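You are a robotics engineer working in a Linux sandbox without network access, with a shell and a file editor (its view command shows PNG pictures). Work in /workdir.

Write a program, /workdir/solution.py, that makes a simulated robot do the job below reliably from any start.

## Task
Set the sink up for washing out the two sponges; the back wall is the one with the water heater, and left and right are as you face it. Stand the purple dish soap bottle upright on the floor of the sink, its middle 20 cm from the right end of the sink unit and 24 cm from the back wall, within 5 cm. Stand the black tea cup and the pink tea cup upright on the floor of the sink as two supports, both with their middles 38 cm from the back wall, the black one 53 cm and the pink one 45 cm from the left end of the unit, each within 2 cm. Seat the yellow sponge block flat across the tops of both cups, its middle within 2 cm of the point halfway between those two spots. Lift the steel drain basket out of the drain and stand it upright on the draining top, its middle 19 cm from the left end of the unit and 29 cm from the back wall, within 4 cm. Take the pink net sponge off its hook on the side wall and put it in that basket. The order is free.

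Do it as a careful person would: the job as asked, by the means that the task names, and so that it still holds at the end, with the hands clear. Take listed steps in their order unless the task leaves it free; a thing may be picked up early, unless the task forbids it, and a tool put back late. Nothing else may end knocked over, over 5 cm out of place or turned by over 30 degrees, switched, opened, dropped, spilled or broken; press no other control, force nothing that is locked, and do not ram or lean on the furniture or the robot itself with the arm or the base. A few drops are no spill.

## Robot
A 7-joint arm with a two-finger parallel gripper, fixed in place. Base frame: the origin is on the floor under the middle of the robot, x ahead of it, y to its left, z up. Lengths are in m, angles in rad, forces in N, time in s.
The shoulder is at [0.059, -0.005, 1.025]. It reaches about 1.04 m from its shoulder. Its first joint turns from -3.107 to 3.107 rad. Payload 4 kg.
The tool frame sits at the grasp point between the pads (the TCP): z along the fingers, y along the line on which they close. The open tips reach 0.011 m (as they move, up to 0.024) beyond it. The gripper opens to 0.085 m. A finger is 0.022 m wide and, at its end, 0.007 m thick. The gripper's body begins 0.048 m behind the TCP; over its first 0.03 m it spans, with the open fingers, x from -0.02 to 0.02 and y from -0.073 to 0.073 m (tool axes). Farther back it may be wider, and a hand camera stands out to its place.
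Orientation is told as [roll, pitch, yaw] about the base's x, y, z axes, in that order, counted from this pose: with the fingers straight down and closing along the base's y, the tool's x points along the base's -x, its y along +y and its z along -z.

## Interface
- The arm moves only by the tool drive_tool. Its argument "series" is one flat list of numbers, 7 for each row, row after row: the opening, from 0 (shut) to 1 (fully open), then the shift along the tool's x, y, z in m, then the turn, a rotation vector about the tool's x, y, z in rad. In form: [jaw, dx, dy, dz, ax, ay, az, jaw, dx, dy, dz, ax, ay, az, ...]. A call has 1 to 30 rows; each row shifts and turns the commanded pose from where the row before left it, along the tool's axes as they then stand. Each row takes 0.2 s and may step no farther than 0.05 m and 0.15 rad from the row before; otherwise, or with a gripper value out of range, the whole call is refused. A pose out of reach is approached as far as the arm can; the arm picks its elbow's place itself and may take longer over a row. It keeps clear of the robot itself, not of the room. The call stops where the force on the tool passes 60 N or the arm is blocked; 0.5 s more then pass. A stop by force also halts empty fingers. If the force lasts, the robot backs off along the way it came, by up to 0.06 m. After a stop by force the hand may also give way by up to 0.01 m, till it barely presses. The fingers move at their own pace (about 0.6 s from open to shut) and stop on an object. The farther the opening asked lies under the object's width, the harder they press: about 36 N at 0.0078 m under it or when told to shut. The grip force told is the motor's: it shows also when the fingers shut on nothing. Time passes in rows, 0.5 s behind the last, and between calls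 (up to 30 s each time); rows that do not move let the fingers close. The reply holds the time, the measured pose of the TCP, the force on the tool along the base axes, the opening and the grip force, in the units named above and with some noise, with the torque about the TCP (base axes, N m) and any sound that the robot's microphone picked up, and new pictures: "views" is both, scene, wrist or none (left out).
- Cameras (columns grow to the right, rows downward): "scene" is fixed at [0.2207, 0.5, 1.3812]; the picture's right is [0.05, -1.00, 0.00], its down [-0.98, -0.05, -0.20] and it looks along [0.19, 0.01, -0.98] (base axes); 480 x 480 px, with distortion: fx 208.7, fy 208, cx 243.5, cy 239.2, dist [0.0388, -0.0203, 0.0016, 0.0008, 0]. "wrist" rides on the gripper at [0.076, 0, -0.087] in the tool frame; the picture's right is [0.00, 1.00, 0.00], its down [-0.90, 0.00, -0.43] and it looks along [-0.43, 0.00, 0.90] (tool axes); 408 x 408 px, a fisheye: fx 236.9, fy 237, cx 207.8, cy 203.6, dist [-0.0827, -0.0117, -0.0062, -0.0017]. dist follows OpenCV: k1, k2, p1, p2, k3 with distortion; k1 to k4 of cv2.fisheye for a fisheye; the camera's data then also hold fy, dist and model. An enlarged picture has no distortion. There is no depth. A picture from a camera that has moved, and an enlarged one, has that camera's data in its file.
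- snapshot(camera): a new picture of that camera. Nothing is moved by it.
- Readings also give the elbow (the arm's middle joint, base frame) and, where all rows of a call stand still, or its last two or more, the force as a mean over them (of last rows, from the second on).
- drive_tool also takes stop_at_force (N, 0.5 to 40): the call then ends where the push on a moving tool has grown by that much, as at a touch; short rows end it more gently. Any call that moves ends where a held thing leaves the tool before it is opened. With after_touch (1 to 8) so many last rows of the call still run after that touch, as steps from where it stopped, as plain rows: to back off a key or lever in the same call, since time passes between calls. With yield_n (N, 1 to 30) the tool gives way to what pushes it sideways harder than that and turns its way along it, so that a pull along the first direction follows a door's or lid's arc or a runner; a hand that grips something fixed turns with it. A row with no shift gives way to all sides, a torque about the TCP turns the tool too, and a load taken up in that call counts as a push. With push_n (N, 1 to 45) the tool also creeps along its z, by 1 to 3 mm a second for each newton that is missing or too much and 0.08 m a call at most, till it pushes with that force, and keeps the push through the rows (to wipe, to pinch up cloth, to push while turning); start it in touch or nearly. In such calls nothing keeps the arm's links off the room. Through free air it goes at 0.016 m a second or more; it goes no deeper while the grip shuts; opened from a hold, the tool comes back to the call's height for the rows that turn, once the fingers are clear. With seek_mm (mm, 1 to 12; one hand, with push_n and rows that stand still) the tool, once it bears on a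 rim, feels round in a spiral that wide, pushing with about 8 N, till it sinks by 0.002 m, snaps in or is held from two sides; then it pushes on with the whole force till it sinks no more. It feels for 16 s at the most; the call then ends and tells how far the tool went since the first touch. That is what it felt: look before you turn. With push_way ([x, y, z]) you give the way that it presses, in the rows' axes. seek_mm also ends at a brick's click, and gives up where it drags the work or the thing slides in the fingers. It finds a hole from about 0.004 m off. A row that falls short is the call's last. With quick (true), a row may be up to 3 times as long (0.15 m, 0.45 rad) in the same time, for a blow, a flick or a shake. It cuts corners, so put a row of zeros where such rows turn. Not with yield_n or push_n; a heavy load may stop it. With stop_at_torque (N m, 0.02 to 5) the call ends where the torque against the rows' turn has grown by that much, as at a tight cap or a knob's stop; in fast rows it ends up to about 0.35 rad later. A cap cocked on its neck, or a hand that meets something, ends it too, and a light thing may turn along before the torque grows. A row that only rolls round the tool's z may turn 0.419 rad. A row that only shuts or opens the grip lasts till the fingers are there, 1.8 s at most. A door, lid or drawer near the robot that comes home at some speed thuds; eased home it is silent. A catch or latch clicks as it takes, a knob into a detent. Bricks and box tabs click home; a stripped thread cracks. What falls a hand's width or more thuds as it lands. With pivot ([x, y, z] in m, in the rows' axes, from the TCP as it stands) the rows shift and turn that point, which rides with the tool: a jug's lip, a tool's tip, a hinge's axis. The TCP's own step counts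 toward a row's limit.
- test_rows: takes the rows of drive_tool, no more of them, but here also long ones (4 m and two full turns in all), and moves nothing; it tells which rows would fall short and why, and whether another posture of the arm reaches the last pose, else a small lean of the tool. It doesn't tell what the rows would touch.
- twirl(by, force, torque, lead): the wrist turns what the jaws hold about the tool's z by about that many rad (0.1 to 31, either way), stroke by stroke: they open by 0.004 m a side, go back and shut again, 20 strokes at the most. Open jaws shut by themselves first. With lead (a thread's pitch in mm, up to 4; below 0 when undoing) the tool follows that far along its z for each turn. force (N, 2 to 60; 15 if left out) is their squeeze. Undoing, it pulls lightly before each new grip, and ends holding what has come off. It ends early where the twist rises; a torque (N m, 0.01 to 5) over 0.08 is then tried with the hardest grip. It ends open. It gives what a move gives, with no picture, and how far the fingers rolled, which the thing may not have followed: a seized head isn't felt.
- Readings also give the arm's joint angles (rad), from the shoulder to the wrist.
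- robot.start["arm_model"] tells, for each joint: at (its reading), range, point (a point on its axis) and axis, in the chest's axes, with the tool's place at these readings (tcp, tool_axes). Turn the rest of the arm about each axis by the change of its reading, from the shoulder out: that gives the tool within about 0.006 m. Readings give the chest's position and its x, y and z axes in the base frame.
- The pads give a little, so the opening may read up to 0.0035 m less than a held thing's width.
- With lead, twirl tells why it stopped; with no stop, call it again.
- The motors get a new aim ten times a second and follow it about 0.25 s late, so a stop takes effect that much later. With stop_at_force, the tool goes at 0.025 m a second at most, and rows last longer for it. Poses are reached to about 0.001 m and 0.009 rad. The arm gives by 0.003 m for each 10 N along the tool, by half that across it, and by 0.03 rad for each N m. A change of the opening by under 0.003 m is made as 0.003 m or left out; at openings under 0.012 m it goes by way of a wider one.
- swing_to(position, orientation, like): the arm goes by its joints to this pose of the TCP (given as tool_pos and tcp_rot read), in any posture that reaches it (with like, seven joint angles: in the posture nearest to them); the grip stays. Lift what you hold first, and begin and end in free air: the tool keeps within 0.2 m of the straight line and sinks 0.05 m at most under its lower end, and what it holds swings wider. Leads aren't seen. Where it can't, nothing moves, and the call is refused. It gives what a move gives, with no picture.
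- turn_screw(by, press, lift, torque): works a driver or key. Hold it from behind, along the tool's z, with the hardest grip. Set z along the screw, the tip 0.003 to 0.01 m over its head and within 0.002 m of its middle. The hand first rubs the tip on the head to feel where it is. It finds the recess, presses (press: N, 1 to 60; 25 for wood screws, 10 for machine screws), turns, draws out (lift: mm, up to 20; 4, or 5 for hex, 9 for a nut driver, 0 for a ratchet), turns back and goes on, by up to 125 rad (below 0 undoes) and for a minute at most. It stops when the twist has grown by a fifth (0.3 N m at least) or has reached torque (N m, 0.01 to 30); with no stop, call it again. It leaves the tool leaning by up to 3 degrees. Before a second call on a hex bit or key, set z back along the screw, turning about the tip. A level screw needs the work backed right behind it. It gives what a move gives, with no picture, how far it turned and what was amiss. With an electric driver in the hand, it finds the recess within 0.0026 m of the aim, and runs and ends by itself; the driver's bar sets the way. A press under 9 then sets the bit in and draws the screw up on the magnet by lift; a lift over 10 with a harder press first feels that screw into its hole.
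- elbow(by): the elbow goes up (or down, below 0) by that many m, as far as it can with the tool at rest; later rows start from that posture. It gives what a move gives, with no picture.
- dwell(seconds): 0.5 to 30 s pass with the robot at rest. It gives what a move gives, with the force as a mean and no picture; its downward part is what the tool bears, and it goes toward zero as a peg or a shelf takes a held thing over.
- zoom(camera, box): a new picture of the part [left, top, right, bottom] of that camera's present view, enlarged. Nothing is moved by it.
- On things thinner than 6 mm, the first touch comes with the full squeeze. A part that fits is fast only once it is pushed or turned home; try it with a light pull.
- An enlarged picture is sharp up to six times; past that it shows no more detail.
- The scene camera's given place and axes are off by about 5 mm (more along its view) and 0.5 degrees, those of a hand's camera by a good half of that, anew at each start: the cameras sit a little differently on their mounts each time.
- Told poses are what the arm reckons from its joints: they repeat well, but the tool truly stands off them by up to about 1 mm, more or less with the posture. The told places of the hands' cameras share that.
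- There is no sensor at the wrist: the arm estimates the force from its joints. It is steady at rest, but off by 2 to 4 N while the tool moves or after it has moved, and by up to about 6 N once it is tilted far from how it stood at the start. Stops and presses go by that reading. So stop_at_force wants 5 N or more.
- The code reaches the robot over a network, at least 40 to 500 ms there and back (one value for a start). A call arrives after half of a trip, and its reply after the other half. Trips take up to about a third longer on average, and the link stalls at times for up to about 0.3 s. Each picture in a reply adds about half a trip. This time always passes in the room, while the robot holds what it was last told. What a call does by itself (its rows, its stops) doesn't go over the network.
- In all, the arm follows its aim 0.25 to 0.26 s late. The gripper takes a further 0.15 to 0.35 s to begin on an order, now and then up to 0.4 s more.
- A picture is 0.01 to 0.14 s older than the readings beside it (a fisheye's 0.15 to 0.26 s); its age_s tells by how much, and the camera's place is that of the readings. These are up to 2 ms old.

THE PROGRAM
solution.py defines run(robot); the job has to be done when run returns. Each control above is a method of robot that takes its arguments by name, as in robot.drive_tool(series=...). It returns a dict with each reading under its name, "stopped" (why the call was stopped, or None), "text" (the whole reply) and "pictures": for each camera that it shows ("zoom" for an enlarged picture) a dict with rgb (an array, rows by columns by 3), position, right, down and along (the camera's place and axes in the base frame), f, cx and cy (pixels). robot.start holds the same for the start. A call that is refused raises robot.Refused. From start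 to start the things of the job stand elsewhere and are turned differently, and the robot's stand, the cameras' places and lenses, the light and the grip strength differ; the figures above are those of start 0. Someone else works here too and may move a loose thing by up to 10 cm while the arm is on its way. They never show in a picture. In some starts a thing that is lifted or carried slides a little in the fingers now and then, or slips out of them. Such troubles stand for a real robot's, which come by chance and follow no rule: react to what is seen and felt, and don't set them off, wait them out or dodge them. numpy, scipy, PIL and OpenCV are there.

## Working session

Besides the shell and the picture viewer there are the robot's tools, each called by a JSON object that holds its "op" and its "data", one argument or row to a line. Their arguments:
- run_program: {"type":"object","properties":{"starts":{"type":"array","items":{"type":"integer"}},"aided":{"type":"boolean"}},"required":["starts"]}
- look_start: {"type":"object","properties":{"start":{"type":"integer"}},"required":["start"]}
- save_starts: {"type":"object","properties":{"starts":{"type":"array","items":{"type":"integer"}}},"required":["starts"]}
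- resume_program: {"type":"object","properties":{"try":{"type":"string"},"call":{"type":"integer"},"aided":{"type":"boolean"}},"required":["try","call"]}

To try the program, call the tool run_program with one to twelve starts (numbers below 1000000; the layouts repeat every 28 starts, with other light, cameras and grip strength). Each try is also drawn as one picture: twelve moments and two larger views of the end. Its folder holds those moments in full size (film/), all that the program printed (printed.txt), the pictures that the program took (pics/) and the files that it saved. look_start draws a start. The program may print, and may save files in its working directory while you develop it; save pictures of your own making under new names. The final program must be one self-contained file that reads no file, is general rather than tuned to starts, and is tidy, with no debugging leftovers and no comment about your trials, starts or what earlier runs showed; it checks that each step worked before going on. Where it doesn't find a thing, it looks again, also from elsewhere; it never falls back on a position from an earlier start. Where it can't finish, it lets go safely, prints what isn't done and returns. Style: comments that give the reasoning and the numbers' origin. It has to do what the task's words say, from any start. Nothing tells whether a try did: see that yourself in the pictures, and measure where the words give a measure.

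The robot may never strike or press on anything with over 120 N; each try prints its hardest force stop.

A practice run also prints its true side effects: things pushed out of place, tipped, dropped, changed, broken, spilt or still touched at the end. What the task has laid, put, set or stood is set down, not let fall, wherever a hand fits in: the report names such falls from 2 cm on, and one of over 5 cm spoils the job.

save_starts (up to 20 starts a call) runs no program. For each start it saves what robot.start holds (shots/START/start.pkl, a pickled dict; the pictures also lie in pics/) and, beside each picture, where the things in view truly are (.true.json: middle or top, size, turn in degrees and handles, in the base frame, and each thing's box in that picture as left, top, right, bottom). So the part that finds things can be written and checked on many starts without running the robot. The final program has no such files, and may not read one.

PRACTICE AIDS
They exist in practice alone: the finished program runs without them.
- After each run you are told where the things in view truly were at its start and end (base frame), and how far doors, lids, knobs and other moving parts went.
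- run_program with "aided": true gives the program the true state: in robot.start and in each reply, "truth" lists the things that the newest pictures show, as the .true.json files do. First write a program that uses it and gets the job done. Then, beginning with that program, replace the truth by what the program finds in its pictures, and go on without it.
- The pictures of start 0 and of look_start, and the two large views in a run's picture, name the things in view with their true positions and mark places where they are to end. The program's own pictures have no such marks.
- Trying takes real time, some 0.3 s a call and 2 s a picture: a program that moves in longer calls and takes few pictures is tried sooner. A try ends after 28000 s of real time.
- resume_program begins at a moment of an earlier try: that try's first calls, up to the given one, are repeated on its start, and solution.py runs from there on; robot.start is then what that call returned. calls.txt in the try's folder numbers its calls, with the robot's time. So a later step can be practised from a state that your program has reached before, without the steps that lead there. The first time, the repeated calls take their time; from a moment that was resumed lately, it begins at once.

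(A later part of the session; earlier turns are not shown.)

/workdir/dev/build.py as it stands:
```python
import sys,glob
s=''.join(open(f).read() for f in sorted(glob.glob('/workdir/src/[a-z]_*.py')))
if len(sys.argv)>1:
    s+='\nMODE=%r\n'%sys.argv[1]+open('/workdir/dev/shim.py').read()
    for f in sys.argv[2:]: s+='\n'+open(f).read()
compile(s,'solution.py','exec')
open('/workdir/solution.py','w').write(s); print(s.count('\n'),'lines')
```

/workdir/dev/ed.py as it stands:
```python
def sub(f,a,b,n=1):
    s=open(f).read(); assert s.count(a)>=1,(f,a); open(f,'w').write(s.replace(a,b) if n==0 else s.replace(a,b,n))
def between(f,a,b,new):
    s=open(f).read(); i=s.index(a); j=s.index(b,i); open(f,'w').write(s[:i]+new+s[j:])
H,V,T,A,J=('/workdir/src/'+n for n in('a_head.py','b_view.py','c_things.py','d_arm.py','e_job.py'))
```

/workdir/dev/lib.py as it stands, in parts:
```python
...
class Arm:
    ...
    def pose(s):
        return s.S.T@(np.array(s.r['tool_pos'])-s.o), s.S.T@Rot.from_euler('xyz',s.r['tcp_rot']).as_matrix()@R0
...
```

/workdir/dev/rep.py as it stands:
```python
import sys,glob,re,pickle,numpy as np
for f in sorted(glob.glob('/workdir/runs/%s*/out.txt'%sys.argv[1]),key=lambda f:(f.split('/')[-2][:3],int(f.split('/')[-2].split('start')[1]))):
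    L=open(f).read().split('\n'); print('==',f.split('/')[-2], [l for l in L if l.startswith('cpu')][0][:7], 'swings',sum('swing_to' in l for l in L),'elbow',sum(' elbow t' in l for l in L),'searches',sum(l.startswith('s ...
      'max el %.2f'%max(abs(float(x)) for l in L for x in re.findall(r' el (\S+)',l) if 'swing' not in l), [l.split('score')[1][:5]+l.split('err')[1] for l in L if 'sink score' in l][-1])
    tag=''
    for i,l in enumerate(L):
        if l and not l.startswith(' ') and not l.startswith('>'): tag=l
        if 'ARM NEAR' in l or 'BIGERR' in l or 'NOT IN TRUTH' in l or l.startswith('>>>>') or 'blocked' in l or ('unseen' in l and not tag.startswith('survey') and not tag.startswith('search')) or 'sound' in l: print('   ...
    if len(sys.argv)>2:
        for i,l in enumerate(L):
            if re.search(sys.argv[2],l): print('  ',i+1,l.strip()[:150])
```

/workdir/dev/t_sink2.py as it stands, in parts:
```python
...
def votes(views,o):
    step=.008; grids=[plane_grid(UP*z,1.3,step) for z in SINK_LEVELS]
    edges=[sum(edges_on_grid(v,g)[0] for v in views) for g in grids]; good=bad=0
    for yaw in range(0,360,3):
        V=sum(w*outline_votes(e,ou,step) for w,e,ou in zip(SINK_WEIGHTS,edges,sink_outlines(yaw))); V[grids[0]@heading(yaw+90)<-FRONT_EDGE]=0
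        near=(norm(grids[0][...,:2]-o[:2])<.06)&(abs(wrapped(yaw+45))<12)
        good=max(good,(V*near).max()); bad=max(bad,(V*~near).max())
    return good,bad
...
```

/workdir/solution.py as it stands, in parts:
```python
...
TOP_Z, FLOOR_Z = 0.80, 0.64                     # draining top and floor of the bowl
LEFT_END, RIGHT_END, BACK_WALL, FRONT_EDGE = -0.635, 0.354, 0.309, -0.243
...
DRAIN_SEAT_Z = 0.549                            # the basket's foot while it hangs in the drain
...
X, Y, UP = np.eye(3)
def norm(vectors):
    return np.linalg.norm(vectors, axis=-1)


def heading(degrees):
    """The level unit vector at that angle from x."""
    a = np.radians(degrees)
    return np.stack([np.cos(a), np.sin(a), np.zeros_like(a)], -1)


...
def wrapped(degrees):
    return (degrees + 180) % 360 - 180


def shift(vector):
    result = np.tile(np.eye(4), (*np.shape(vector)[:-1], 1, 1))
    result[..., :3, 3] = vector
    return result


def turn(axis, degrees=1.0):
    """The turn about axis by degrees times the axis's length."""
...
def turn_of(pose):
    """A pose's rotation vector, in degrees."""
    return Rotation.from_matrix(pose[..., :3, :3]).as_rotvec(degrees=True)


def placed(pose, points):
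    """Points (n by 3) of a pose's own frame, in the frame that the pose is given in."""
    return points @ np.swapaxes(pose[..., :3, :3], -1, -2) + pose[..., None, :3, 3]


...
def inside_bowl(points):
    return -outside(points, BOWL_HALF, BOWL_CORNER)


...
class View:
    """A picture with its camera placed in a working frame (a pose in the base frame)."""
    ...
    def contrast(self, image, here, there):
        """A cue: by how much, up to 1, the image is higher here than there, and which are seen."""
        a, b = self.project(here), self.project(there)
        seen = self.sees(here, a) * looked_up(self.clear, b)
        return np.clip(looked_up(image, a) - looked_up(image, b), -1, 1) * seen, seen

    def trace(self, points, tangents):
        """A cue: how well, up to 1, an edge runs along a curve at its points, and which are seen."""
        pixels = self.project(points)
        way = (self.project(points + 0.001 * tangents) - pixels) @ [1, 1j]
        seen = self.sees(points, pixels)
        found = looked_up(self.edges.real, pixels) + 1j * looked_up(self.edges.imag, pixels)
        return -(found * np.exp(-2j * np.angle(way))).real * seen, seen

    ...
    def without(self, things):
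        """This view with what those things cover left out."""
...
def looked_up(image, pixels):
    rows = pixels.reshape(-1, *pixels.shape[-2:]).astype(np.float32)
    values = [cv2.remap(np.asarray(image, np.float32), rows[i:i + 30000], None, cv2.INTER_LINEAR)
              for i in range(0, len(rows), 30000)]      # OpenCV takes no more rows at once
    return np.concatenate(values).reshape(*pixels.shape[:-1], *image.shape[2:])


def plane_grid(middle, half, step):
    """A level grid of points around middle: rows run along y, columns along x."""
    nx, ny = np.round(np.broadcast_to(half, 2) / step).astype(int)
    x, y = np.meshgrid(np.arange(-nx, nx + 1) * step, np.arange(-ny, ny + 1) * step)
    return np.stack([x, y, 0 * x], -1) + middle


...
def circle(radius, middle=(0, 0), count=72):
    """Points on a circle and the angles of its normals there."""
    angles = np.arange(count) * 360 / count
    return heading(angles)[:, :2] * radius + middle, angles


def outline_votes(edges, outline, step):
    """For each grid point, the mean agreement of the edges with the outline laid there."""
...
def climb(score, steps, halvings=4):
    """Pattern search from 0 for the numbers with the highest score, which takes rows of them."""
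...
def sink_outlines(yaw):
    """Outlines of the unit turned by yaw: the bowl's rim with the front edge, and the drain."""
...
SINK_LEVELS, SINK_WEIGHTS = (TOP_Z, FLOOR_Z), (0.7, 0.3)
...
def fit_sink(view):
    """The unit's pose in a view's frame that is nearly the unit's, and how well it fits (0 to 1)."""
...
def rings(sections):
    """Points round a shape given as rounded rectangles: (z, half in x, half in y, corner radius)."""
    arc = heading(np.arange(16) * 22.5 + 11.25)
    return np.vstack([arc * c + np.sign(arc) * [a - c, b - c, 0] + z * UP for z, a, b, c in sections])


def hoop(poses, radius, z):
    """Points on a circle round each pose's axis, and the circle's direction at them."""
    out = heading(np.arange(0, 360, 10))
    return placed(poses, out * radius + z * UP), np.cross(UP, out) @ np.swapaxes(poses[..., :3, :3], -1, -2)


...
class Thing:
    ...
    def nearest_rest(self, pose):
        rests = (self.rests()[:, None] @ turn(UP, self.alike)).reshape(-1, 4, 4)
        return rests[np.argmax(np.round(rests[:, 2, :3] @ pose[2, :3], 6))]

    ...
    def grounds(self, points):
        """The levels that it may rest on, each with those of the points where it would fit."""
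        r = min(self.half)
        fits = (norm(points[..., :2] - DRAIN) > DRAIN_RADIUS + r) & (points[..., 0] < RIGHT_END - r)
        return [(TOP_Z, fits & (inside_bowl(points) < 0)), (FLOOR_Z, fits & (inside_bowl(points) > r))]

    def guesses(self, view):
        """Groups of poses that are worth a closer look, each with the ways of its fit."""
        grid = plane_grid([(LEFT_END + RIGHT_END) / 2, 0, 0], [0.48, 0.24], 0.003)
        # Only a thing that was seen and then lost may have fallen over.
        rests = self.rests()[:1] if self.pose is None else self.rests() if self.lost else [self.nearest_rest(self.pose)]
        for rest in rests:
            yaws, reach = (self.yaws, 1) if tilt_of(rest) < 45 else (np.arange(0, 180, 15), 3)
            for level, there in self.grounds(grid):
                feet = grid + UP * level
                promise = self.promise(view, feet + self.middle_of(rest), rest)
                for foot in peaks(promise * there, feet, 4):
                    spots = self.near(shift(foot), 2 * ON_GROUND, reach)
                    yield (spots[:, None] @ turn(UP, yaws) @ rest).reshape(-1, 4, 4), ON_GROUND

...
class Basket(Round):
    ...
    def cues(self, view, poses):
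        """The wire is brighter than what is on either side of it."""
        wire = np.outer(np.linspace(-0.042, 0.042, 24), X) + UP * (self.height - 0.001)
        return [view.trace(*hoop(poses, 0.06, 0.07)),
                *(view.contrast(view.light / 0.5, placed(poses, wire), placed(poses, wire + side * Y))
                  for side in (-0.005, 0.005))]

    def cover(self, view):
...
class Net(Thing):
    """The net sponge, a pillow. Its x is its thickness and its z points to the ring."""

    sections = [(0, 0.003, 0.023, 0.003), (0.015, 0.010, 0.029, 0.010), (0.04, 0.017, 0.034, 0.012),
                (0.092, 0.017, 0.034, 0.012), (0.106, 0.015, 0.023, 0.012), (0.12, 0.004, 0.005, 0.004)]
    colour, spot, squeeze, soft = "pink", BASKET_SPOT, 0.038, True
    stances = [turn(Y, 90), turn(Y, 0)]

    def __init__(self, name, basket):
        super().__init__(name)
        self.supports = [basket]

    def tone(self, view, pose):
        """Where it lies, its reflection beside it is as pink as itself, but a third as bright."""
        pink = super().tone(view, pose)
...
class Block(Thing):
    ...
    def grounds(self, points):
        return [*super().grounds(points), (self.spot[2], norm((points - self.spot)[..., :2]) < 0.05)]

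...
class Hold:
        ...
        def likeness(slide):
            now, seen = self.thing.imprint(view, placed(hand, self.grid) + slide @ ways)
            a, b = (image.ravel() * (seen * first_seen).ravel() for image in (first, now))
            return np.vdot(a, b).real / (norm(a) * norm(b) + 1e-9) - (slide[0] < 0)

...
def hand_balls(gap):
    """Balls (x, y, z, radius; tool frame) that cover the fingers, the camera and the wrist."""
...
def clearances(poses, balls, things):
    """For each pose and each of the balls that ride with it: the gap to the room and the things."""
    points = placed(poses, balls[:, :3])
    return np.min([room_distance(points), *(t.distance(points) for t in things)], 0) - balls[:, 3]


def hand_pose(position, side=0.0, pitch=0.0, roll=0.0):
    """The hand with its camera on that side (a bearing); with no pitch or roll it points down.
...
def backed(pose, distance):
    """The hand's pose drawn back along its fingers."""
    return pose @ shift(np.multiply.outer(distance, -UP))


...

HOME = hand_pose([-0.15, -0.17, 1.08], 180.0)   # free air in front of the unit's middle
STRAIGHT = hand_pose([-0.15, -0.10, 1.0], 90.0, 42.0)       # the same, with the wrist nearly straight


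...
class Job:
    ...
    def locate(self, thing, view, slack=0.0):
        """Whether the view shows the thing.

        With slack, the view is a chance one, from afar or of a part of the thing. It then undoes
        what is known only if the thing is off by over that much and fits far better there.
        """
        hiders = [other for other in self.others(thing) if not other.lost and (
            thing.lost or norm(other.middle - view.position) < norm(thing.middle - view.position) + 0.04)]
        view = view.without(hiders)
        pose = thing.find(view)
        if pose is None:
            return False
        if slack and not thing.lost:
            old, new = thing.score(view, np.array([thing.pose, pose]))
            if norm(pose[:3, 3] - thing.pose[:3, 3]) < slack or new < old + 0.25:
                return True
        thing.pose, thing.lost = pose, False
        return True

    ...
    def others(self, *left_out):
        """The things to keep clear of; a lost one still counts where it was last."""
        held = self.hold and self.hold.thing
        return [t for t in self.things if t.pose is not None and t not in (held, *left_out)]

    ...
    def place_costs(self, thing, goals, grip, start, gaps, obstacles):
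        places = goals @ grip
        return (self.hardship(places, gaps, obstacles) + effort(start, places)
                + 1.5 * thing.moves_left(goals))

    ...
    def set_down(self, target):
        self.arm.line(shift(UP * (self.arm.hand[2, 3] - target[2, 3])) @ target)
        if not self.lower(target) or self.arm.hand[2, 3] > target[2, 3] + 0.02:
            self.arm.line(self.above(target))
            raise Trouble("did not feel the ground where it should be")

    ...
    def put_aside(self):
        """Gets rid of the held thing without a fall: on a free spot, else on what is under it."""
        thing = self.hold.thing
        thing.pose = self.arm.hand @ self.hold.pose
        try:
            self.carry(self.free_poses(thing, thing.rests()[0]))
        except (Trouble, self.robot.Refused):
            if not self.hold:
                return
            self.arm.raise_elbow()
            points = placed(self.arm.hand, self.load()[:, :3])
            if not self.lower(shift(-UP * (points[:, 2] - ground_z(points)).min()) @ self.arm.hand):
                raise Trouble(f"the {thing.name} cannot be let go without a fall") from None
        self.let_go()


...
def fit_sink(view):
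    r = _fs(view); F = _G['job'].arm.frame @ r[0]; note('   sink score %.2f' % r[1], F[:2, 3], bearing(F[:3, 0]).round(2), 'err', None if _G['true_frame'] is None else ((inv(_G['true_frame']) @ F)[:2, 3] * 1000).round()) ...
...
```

```bash
cd /workdir; python dev/rep.py 028 | grep -v BIGERR | head -20; grep -n "^move\|>>>>\|slide" runs/028_start30/out.txt | tr '\n' ';' | cut -c1-1800; echo; n=$(grep -n "slipped" runs/028_start30/out.txt | head -1 | cut -d: -f1); sed -n "$((n-22)),$((n+12))p" runs/028_start30/out.txt | cut -c1-150
```

```text
21:move black cup;44:   slide [0. 0. 0.];50:   slide [-1. -1. -1.];59:move pink cup;83:   slide [  2.   0. -48.];89:>>>> pink cup: it slipped out of the fingers;100:move pink cup;125:   slide [-0.  0. -0.];130:   slide [0. 0. 0.];139:move black cup;158:   slide [-1. -1. -0.];166:   slide [0. 0. 0.];177:move drain basket;200:   slide [ 0.  0. -1.];208:   slide [-0. -1. -3.];217:move net sponge;240:   slide [ 0.  0. -1.];254:   slide [ 2. -1. -1.];264:move yellow sponge;294:   slide [ 0.  0. -4.];307:   slide [ 2.  0. -3.];328:>>>> All is in place.;

  #40 look 10 close_in:pink cup
   at pink cup [-0.152 -0.068  0.64 ] 18.0 tilt 0 scores [0.8] [0.8  0.23 0.14] err [-3.  1. -0.] 0
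   at drain basket [-0.004  0.045  0.549] 18.0 tilt 0 scores [0.39] [0.38 0.19 0.11] err [ 0.  3. -0.] -2
  #41 drive_tool t=292 [ -0.131  -0.066   0.739 183.376  25.21   -0.268] gap 0.0853 0.0 F [-1.4  0.8  0.9] q [ 0.3  0.9 -0.3  1.8 -0.3  0.6  2.1] el -
  #42 look 11 close_in:pink cup
   at pink cup [-0.152 -0.068  0.64 ] 18.0 tilt 0 scores [0.74] [0.74 0.21 0.12] err [-3.  1. -0.] 0
   unseen drain basket scores [0.31] [0.23 0.19 0.1 ] 
  #43 drive_tool t=296 [ -0.149  -0.068   0.7   182.79   24.866   0.161] gap 0.0853 0.0 F [-0.4  0.5 -0.9] q [ 0.4  1.  -0.3  1.8 -0.3  0.5  2.1] el -
  #44 look 12 close_in:pink cup
   at pink cup [-0.152 -0.068  0.64 ] 18.0 tilt 0 scores [0.51] [0.51 0.17 0.09] err [-3.  1. -0.] 0
  #45 drive_tool t=298 [ -0.149  -0.068   0.7   182.777  24.866   0.107] gap 0.0648 42.4 F [-0.9 -0.4  1.3] q [ 0.4  1.  -0.3  1.8 -0.3  0.5  2.1] el 
  #46 look 13 pick:pink cup
lift pink cup
  #47 drive_tool t=301 [ -0.148  -0.064   0.745 182.926  24.695  -0.483] gap 0.0188 3.5 F [-0.5  2.3  0.1] q [ 0.4  0.9 -0.3  1.8 -0.3  0.6  2.1] el -
  #48 look 14 lift:pink cup
      held truth: centre-tcp [-0.0045 -0.0274 -0.0658] tilt 0 yaw -22.0 [0.64, 0.718]
   slide [  2.   0. -48.]
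set_down pink cup
  #49 drive_tool t=303 [ -0.151  -0.069   0.745 182.874  24.695  -0.215] gap 0.0 34.3 F [-0.2 -0.4 -0.1] q [ 0.4  0.9 -0.3  1.8 -0.3  0.6  2.1] el -0.
  #50 drive_tool t=304 [ -0.151  -0.068   0.744 183.003  24.695  -0.644] gap 0.0 35.1 F [-1.9  0.9  1.9] q [ 0.4  0.9 -0.3  1.9 -0.3  0.6  2.1] el -0.
  #51 drive_tool t=307 [ -0.151  -0.069   0.743 182.919  24.637  -0.269] gap 0.0848 0.1 F [-1.5  0.6  0.2] q [ 0.4  0.9 -0.3  1.8 -0.3  0.6  2.1] el -
  #52 drive_tool t=309 [ -0.114  -0.068   0.825 182.747  24.58   -0.269] gap 0.0848 0.0 F [-0.9  2.1 -0.6] q [ 0.3  0.7 -0.4  1.8 -0.3  0.8  2. ] el -
>>>> pink cup: it slipped out of the fingers
search pink cup
  #53 drive_tool t=312 [ -0.161  -0.063   0.848 121.61   19.71    0.275] gap 0.0848 0.0 F [-0.8  0.2 -1.6] q [ 0.7  0.4 -0.   2.1 -0.6  0.3  1.1] el -
  #54 drive_tool t=315 [-0.183 -0.062  0.855 91.688 19.082 -1.434] gap 0.0848 0.1 F [ 0.9 -0.2 -0.6] q [ 1.4  0.4  0.5  2.1 -0.5  0.3  0.3] el 0.06 
  #55 drive_tool t=317 [-0.206 -0.063  0.854 60.528 22.69  -0.597] gap 0.0848 0.1 F [ 1.5 -0.9  0.1] q [ 1.9  0.6  1.   2.1 -0.6  0.4 -0.3] el 0.16 
  #56 elbow t=320 [-0.206 -0.063  0.854 60.528 22.69  -0.597] gap 0.0848 0.1 F [-1.1 -0.3 -1.5] q [ 1.6  0.5  0.5  2.1  0.3  0.4 -1.1] el 0.07 
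  #57 drive_tool t=323 [-0.229 -0.066  0.853 30.687 26.7   -0.637] gap 0.0848 0.1 F [ 0.9  0.1 -0.6] q [ 1.8  0.7  0.7  1.9  0.1  0.7 -1.6] el 0.11 
  #58 elbow t=324 [-0.229 -0.067  0.853 30.701 26.7   -0.584] gap 0.0848 0.0 F [1.3 0.6 0.1] q [ 1.6  0.6  0.3  1.9  0.4  0.7 -1.9] el 0.05 
  #59 drive_tool t=327 [-0.252 -0.067  0.852 -0.23  30.023  0.104] gap 0.0848 0.1 F [ 0.3 -0.4 -0.2] q [ 1.6  0.8  0.4  1.5  0.2  1.1 -2.2] el 0.07 
  #60 look 15 search:pink cup
   at pink cup [-0.151 -0.094  0.64 ] -5.0 tilt 0 scores [0.23] [0.7  0.43 0.31] err [ 3. -2. -0.] 0
move pink cup
pick pink cupTraceback (most recent call last):
  File "/workdir/dev/rep.py", line 4, in <module>
    'max el %.2f'%max(abs(float(x)) for l in L for x in re.findall(r' el (\S+)',l) if 'swing' not in l), [l.split('score')[1][:5]+l.split('err')[1] for l in L if 'sink score' in l][-1])
                                                                                                         ~~~~~~~~~~~~~~~~~~~~~~~~~~~~~~~~~~~~~~~~~~~~~~~~~~~~~~~~~~~~~~~~~~~~~~~~~~~^^^^
IndexError: list index out of range
```

```bash
cd /workdir; awk 'length>100 {print FILENAME":"FNR": "$0}' src/*.py
```

```text
src/b_view.py:32:         """1 where the picture shows the room well, 0 on the gripper and outside the lens's circle."""
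src/b_view.py:48:         """Pixels (column, row) of points; far off the picture for those outside the lens's field."""
src/b_view.py:71:         level = self.position + sight * (TOP_Z - self.position[2]) / np.minimum(sight[..., 2:], -1e-6)
src/b_view.py:82:         """A cue: how well, up to 1, an edge runs along a curve at its points, and which are seen."""
src/b_view.py:176:     pairs = [np.eye(count)[i] + s * np.eye(count)[j] for i in range(count) for j in range(i) for s in (-1, 1)]
src/b_view.py:221:         votes = sum(w * outline_votes(e, o, step) for w, e, o in zip(SINK_WEIGHTS, edges, sink_outlines(yaw)))
src/b_view.py:222:         votes[grids[0] @ heading(yaw + 90) < -FRONT_EDGE] = 0       # the robot stands in front of it
src/b_view.py:229:     """The unit's pose in a view's frame that is nearly the unit's, and how well it fits (0 to 1)."""
src/b_view.py:240:     rows = (plane_grid(np.zeros(3), 0.021, 0.003) + np.arange(-4, 5).reshape(-1, 1, 1, 1) * UP).reshape(-1, 3)
src/c_things.py:10:     """Points round a shape given as rounded rectangles: (z, half in x, half in y, corner radius)."""
src/c_things.py:12:     return np.vstack([arc * c + np.sign(arc) * [a - c, b - c, 0] + z * UP for z, a, b, c in sections])
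src/c_things.py:18:     return placed(poses, out * radius + z * UP), np.cross(UP, out) @ np.swapaxes(poses[..., :3, :3], -1, -2)
src/c_things.py:37:     """A loose thing. Its own frame has the origin in the middle of its foot and z along its axis."""
src/c_things.py:41:     opening, squeeze = 0.085, 0.0   # the fingers' gap to go round it, and the gap asked for to hold it
src/c_things.py:89:             level = min([DRAIN_SEAT_Z, *(z for z, _ in self.grounds(middle))], key=lambda z: abs(z - bottom))
src/c_things.py:129:         return [(TOP_Z, fits & (inside_bowl(points) < 0)), (FLOOR_Z, fits & (inside_bowl(points) > r))]
src/c_things.py:135:         rests = self.rests()[:1] if self.pose is None else self.rests() if self.lost else [self.nearest_rest(self.pose)]
src/c_things.py:147:         return shift(plane_grid(np.zeros(3), reach, 1)[..., :2].reshape(-1, 2) @ ways[:2, :3]) @ pose
src/c_things.py:201:         """What it looks like on a grid, and where that is seen. Shadows leave its colour as it is."""
src/c_things.py:213:     """The hand, stopping short of a thing's axis, as far down as the near edge of its top allows."""
src/c_things.py:220:     sections = [(0, 0.020, 0.011, 0.004), (0.008, 0.028, 0.019, 0.011), (0.143, 0.028, 0.019, 0.011),
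src/c_things.py:230:         sight, cap = rims[:, :2] - view.position, placed(poses, UP[None] * 0.165)[:, None] - view.position
src/c_things.py:285:         deep, inner, rim, around = (hoop(poses, r, self.height)[0] for r in (0.02, 0.0255, 0.0305, 0.039))
src/c_things.py:287:         cues = [outline, view.trace(*hoop(poses, self.corner, self.height)), view.contrast(light, inner, deep)]
src/c_things.py:324:                 *(view.contrast(view.light / 0.5, placed(poses, wire), placed(poses, wire + side * Y))
src/c_things.py:349:                 (0.092, 0.017, 0.034, 0.012), (0.106, 0.015, 0.023, 0.012), (0.12, 0.004, 0.005, 0.004)]
src/c_things.py:369:         wall = plane_grid(np.zeros(3), 0.3, 0.003)[..., [2, 0, 1]] + [RIGHT_END - 0.023, 0, TOP_Z + 0.4]
src/c_things.py:421:         return [*super().grounds(points), (self.spot[2], norm((points - self.spot)[..., :2]) < 0.05)]
src/c_things.py:464:         change, _ = climb(lambda rows: np.array([likeness(start + r) for r in rows]), [0.002, 0.001], 1)
src/d_arm.py:12: LID = np.array([-0.564, 0.182]), 0.069, 0.826       # the drain's lid on the top: middle, radius, top
src/d_arm.py:81:     return np.concatenate([pose[..., :3, 3], np.stack([wrapped(side - 90) + 90, pitch, roll], -1)], -1)
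src/d_arm.py:89: STRAIGHT = hand_pose([-0.15, -0.10, 1.0], 90.0, 42.0)       # the same, with the wrist nearly straight
src/d_arm.py:117:         """The motor's force shows also when the fingers have shut on nothing, so the gap counts too."""
src/d_arm.py:238:             # The calls are short enough to catch the elbow, which sinks fast if the wrist is straight.
src/e_job.py:14:     """What it costs to go from one pose of the hand to others: 1 for a metre or 300 degrees' turn."""
src/e_job.py:69:             self.arm.frame = self.arm.frame @ fit_sink(View(shots[0][0], self.arm.frame, shots[0][1]))[0]
src/e_job.py:88:             thing.lost or norm(other.middle - view.position) < norm(thing.middle - view.position) + 0.04)]
src/e_job.py:144:         poses = backed(hand_pose(point, np.arange(0, 181, 45), np.array([[10], [30], [60]])), distance)
src/e_job.py:157:         points = placed(self.hold.pose, self.hold.thing.points[::2]) if self.hold else np.zeros((0, 3))
src/e_job.py:182:         """How hard it is for the hand to work at these poses and to come and go along its fingers."""
src/e_job.py:186:         # The fingers have to go near the ground; the thicker a part, the farther it should keep off.
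src/e_job.py:199:                 cost += self.place_costs(thing, goals, grip, pick, gaps, obstacles).min(initial=np.inf)
src/e_job.py:317:         """Looks whether the thing is still in place, within slack, and no other in the hand's way."""
src/e_job.py:326:         room = clearances(thing.pose @ grip, hand_balls(self.arm.gap), self.others(thing, *thing.supports))
src/e_job.py:327:         return norm(change[:3, 3]) < slack and norm(turn_of(change)) < 10 + 500 * slack and room.min() > -0.003
src/e_job.py:349:             self.set_down(shift(thing.pose[:3, 3] - (self.arm.hand @ self.hold.pose)[:3, 3]) @ self.arm.hand)
```

```bash
cd /workdir; cp -r src /tmp/src_028; python - <<'E'
exec(open('/workdir/dev/ed.py').read())
# ---- pictures
sub(V,'"""1 where the picture shows the room well, 0 on the gripper and outside the lens\'s circle."""','"""1 where the picture shows the room well, 0 on the gripper and on the dark corners."""')
sub(V,'"""Pixels (column, row) of points; far off the picture for those outside the lens\'s field."""','"""Pixels (column, row) of points; off the picture for those outside the lens\'s field."""')
sub(V,'''        level = self.position + sight * (TOP_Z - self.position[2]) / np.minimum(sight[..., 2:], -1e-6)
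        hidden = (points[..., 2] < min(TOP_Z, self.position[2]) - 0.02) & (inside_bowl(level) < 0)
        return looked_up(self.clear, pixels) * (~hidden | (self.position[2] < TOP_Z))''','''        to_rim = (TOP_Z - self.position[2]) / np.minimum(sight[..., 2:], -1e-6)
        hidden = (points[..., 2] < TOP_Z - 0.02) & (inside_bowl(self.position + sight * to_rim) < 0)
        return looked_up(self.clear, pixels) * (~hidden | (self.position[2] < TOP_Z))''')
sub(V,'"""A cue: how well, up to 1, an edge runs along a curve at its points, and which are seen."""','"""A cue: how well, up to 1, an edge runs along a curve\'s points, and which are seen."""')
sub(V,'''    pairs = [np.eye(count)[i] + s * np.eye(count)[j] for i in range(count) for j in range(i) for s in (-1, 1)]
    moves = np.array([*np.eye(count), *pairs]) * steps
''','''    pairs = [a + sign * b for a, b in itertools.combinations(np.eye(count), 2) for sign in (-1, 1)]
    moves = np.array([*np.eye(count), *pairs]) * steps
''')
sub(V,'''        votes = sum(w * outline_votes(e, o, step) for w, e, o in zip(SINK_WEIGHTS, edges, sink_outlines(yaw)))
        votes[grids[0] @ heading(yaw + 90) < -FRONT_EDGE] = 0       # the robot stands in front of it
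''','''        votes = sum(weight * outline_votes(level, outline, step)
                    for weight, level, outline in zip(SINK_WEIGHTS, edges, sink_outlines(yaw)))
        votes[grids[0] @ heading(yaw + 90) < -FRONT_EDGE] = 0       # the robot stands before it
''')
sub(V,'"""The unit\'s pose in a view\'s frame that is nearly the unit\'s, and how well it fits (0 to 1)."""','"""The unit\'s pose in a view\'s frame, which is nearly its own, and how well it fits (to 1)."""')
sub(V,'''    rows = (plane_grid(np.zeros(3), 0.021, 0.003) + np.arange(-4, 5).reshape(-1, 1, 1, 1) * UP).reshape(-1, 3)
''','''    shifts = np.arange(-7, 8) * 0.003       # as far as guess_sink may be off
    rows = np.array(list(itertools.product(shifts, shifts, range(-4, 5))))
''')
# ---- things
sub(T,'''    """Points round a shape given as rounded rectangles: (z, half in x, half in y, corner radius)."""
    arc = heading(np.arange(16) * 22.5 + 11.25)
    return np.vstack([arc * c + np.sign(arc) * [a - c, b - c, 0] + z * UP for z, a, b, c in sections])
''','''    """Points round a shape given as rounded rectangles: z, half in x, half in y, corner radius."""
    arc = heading(np.arange(16) * 22.5 + 11.25)
    return np.vstack([arc * corner + np.sign(arc) * [a - corner, b - corner, 0] + z * UP
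                      for z, a, b, corner in sections])
''')
sub(T,'''    return placed(poses, out * radius + z * UP), np.cross(UP, out) @ np.swapaxes(poses[..., :3, :3], -1, -2)
''','''    along = np.cross(UP, out) @ np.swapaxes(poses[..., :3, :3], -1, -2)
    return placed(poses, out * radius + z * UP), along
''')
sub(T,'''    """A loose thing. Its own frame has the origin in the middle of its foot and z along its axis."""

    sections = ()
''','''    """A loose thing. Its own frame has z along its axis, from the middle of its foot."""

    sections = ()                   # its shape as for rings(), measured in hand-camera pictures
''')
sub(T,"# the fingers' gap to go round it, and the gap asked for to hold it","# the fingers' gap to go round it, and that asked for to hold it")
sub(T,'''            level = min([DRAIN_SEAT_Z, *(z for z, _ in self.grounds(middle))], key=lambda z: abs(z - bottom))
''','''            levels = [DRAIN_SEAT_Z, *(z for z, _ in self.grounds(middle))]
            level = min(levels, key=lambda z: abs(z - bottom))
''')
sub(T,'''        r = min(self.half)
''','''        r, inside = min(self.half), inside_bowl(points)
''')
sub(T,'''        return [(TOP_Z, fits & (inside_bowl(points) < 0)), (FLOOR_Z, fits & (inside_bowl(points) > r))]
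''','''        return [(TOP_Z, fits & (inside < 0)), (FLOOR_Z, fits & (inside > r))]
''')
sub(T,'''        # Only a thing that was seen and then lost may have fallen over.
        rests = self.rests()[:1] if self.pose is None else self.rests() if self.lost else [self.nearest_rest(self.pose)]
''','''        if self.pose is None:
            rests = self.rests()[:1]
        else:       # only a thing that was seen and then lost may have fallen over
            rests = self.rests() if self.lost else [self.nearest_rest(self.pose)]
''')
sub(T,'''        return shift(plane_grid(np.zeros(3), reach, 1)[..., :2].reshape(-1, 2) @ ways[:2, :3]) @ pose
''','''        steps = plane_grid(np.zeros(3), reach, 1)[..., :2].reshape(-1, 2)
        return shift(steps @ ways[:2, :3]) @ pose
''')
sub(T,'"""What it looks like on a grid, and where that is seen. Shadows leave its colour as it is."""','"""Its looks on a grid, and where they are seen. Shadows leave its colour as it is."""')
sub(T,'"""The hand, stopping short of a thing\'s axis, as far down as the near edge of its top allows."""','"""The hand, stopping short of a thing\'s axis, as low as the near edge of its top allows."""')
sub(T,'''    sections = [(0, 0.020, 0.011, 0.004), (0.008, 0.028, 0.019, 0.011), (0.143, 0.028, 0.019, 0.011),
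                (0.152, 0.020, 0.011, 0.004), (0.189, 0.006, 0.006, 0.006)]
''','''    sections = [(0, 0.020, 0.011, 0.004), (0.008, 0.028, 0.019, 0.011),
                (0.143, 0.028, 0.019, 0.011), (0.152, 0.020, 0.011, 0.004),
                (0.189, 0.006, 0.006, 0.006)]
''')
sub(T,'''        sight, cap = rims[:, :2] - view.position, placed(poses, UP[None] * 0.165)[:, None] - view.position
''','''        sight = rims[:, :2] - view.position
        cap = placed(poses, UP[None] * 0.165)[:, None] - view.position
''')
sub(T,'''        deep, inner, rim, around = (hoop(poses, r, self.height)[0] for r in (0.02, 0.0255, 0.0305, 0.039))
''','''        deep, inner, rim, around = (hoop(poses, radius, self.height)[0]
                                    for radius in (0.02, 0.0255, 0.0305, 0.039))
''')
sub(T,'''        cues = [outline, view.trace(*hoop(poses, self.corner, self.height)), view.contrast(light, inner, deep)]
''','''        cues = [outline, view.trace(*hoop(poses, self.corner, self.height)),
                view.contrast(light, inner, deep)]
''')
sub(T,'''        return [view.trace(*hoop(poses, 0.06, 0.07)),
                *(view.contrast(view.light / 0.5, placed(poses, wire), placed(poses, wire + side * Y))
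                  for side in (-0.005, 0.005))]
''','''        on, *beside = (placed(poses, wire + aside * Y) for aside in (0, -0.005, 0.005))
        return [view.trace(*hoop(poses, 0.06, 0.07)),
                *(view.contrast(view.light / 0.5, on, side) for side in beside)]
''')
sub(T,'''    sections = [(0, 0.003, 0.023, 0.003), (0.015, 0.010, 0.029, 0.010), (0.04, 0.017, 0.034, 0.012),
                (0.092, 0.017, 0.034, 0.012), (0.106, 0.015, 0.023, 0.012), (0.12, 0.004, 0.005, 0.004)]
''','''    sections = [(0, 0.003, 0.023, 0.003), (0.015, 0.010, 0.029, 0.010),
                (0.04, 0.017, 0.034, 0.012), (0.092, 0.017, 0.034, 0.012),
                (0.106, 0.015, 0.023, 0.012), (0.12, 0.004, 0.005, 0.004)]
''')
sub(T,'''        wall = plane_grid(np.zeros(3), 0.3, 0.003)[..., [2, 0, 1]] + [RIGHT_END - 0.023, 0, TOP_Z + 0.4]
''','''        wall = plane_grid([0, TOP_Z + 0.4, RIGHT_END - 0.023], 0.3, 0.003)[..., [2, 0, 1]]
''')
sub(T,'''        return [*super().grounds(points), (self.spot[2], norm((points - self.spot)[..., :2]) < 0.05)]
''','''        on_cups = norm((points - self.spot)[..., :2]) < 0.05
        return [*super().grounds(points), (self.spot[2], on_cups)]
''')
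sub(T,'''        change, _ = climb(lambda rows: np.array([likeness(start + r) for r in rows]), [0.002, 0.001], 1)
''','''        change, _ = climb(lambda rows: np.array([likeness(start + row) for row in rows]),
                          [0.002, 0.001], halvings=1)
''')
# ---- arm
sub(A,"0.826       # the drain's lid on the top: middle, radius, top","0.826   # the drain's lid: its middle, radius and top")
sub(A,'''    return np.concatenate([pose[..., :3, 3], np.stack([wrapped(side - 90) + 90, pitch, roll], -1)], -1)
''','''    angles = np.stack([wrapped(side - 90) + 90, pitch, roll], -1)
    return np.concatenate([pose[..., :3, 3], angles], -1)
''')
sub(A,'''HOME = hand_pose([-0.15, -0.17, 1.08], 180.0)   # free air in front of the unit's middle
STRAIGHT = hand_pose([-0.15, -0.10, 1.0], 90.0, 42.0)       # the same, with the wrist nearly straight
''','''HOME = hand_pose([-0.15, -0.17, 1.08], 180.0)           # free air in front of the unit's middle
STRAIGHT = hand_pose([-0.15, -0.10, 1.0], 90.0, 42.0)   # the same, with the wrist nearly straight
''')
sub(A,'"""The motor\'s force shows also when the fingers have shut on nothing, so the gap counts too."""','"""The motor\'s force shows also when the fingers shut on nothing, so the gap counts too."""')
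sub(A,"# The calls are short enough to catch the elbow, which sinks fast if the wrist is straight.","# Calls are short enough to catch the elbow, which sinks fast if the wrist is straight.")
# ---- job
sub(J,'"""What it costs to go from one pose of the hand to others: 1 for a metre or 300 degrees\' turn."""','"""What it costs the hand to go from one pose to others: 1 for a metre or 300 degrees\' turn."""')
sub(J,'''            self.arm.frame = self.arm.frame @ fit_sink(View(shots[0][0], self.arm.frame, shots[0][1]))[0]
''','''            picture, gap = shots[0]
            self.arm.frame = self.arm.frame @ fit_sink(View(picture, self.arm.frame, gap))[0]
''')
sub(J,'''        hiders = [other for other in self.others(thing) if not other.lost and (
            thing.lost or norm(other.middle - view.position) < norm(thing.middle - view.position) + 0.04)]
        view = view.without(hiders)
''','''        depth = np.inf if thing.lost else norm(thing.middle - view.position) + 0.04
        view = view.without([other for other in self.others(thing)
                             if not other.lost and norm(other.middle - view.position) < depth])
''')
sub(J,'''        poses = backed(hand_pose(point, np.arange(0, 181, 45), np.array([[10], [30], [60]])), distance)
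''','''        """The two sides from which the hand can best look at the point, each at its best pitch."""
        sides, pitches = np.arange(0, 181, 45), np.array([[10], [30], [60]])
        poses = backed(hand_pose(point, sides, pitches), distance)
''')
sub(J,'''        points = placed(self.hold.pose, self.hold.thing.points[::2]) if self.hold else np.zeros((0, 3))
''','''        if not self.hold:
            return np.zeros((0, 4))
        points = placed(self.hold.pose, self.hold.thing.points[::2])
''')
sub(J,'"""How hard it is for the hand to work at these poses and to come and go along its fingers."""','"""How hard it is for the hand to work at these poses, coming and going along its z."""')
sub(J,"# The fingers have to go near the ground; the thicker a part, the farther it should keep off.","# The fingers have to go near the ground; thicker parts should keep farther off.")
sub(J,'''                cost += self.place_costs(thing, goals, grip, pick, gaps, obstacles).min(initial=np.inf)
                choices.append((cost, grip, width))
''','''                costs = self.place_costs(thing, goals, grip, pick, gaps, obstacles)
                choices.append((cost + costs.min(initial=np.inf), grip, width))
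''')
sub(J,'"""Looks whether the thing is still in place, within slack, and no other in the hand\'s way."""','"""Looks whether the thing is still in place, within slack, and no other is in the way."""')
sub(J,'''        room = clearances(thing.pose @ grip, hand_balls(self.arm.gap), self.others(thing, *thing.supports))
        return norm(change[:3, 3]) < slack and norm(turn_of(change)) < 10 + 500 * slack and room.min() > -0.003
''','''        obstacles = self.others(thing, *thing.supports)
        room = clearances(thing.pose @ grip, hand_balls(self.arm.gap), obstacles).min()
        shifted, turned = norm(change[:3, 3]), norm(turn_of(change))
        return shifted < slack and turned < 10 + 500 * slack and room > -0.003
''')
sub(J,'''            self.set_down(shift(thing.pose[:3, 3] - (self.arm.hand @ self.hold.pose)[:3, 3]) @ self.arm.hand)
''','''            way_back = (thing.pose - self.arm.hand @ self.hold.pose)[:3, 3]
            self.set_down(shift(way_back) @ self.arm.hand)
''')
E
awk 'length>100 {print FILENAME":"FNR": "$0}' src/*.py; sed -i 's/\[l.split(.score.)\[1\]\[:5\]+l.split(.err.)\[1\] for l in L if .sink score. in l\]\[-1\]/([""]+[l.split("score")[1][:5]+l.split("err")[1] for l in L if "sink score" in l])[-1]/' dev/rep.py; python dev/build.py log; python -m pyflakes solution.py 2>&1 | head -5; head -30 dev/mock.py | cut -c1-140
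```

```text
1632 lines
python3.13: No module named pyflakes
exec(open('/workdir/dev/data.py').read())
class Fake:
    Refused=Exception
    def __init__(s,st): s.start=st
def mock(s):
    st,T,o=start(s); job=Job(Fake(st)); job.arm.frame=frame(o)
    b,p,k,ba,n,y=job.things
    ba.pose=shift([*DRAIN,DRAIN_SEAT_Z])@turn(UP,20); n.pose=shift([.331,-.075,1.092]); y.pose=shift([.124,-.08,FLOOR_Z])
    for t in(ba,n,y): t.lost=False
    return job
```

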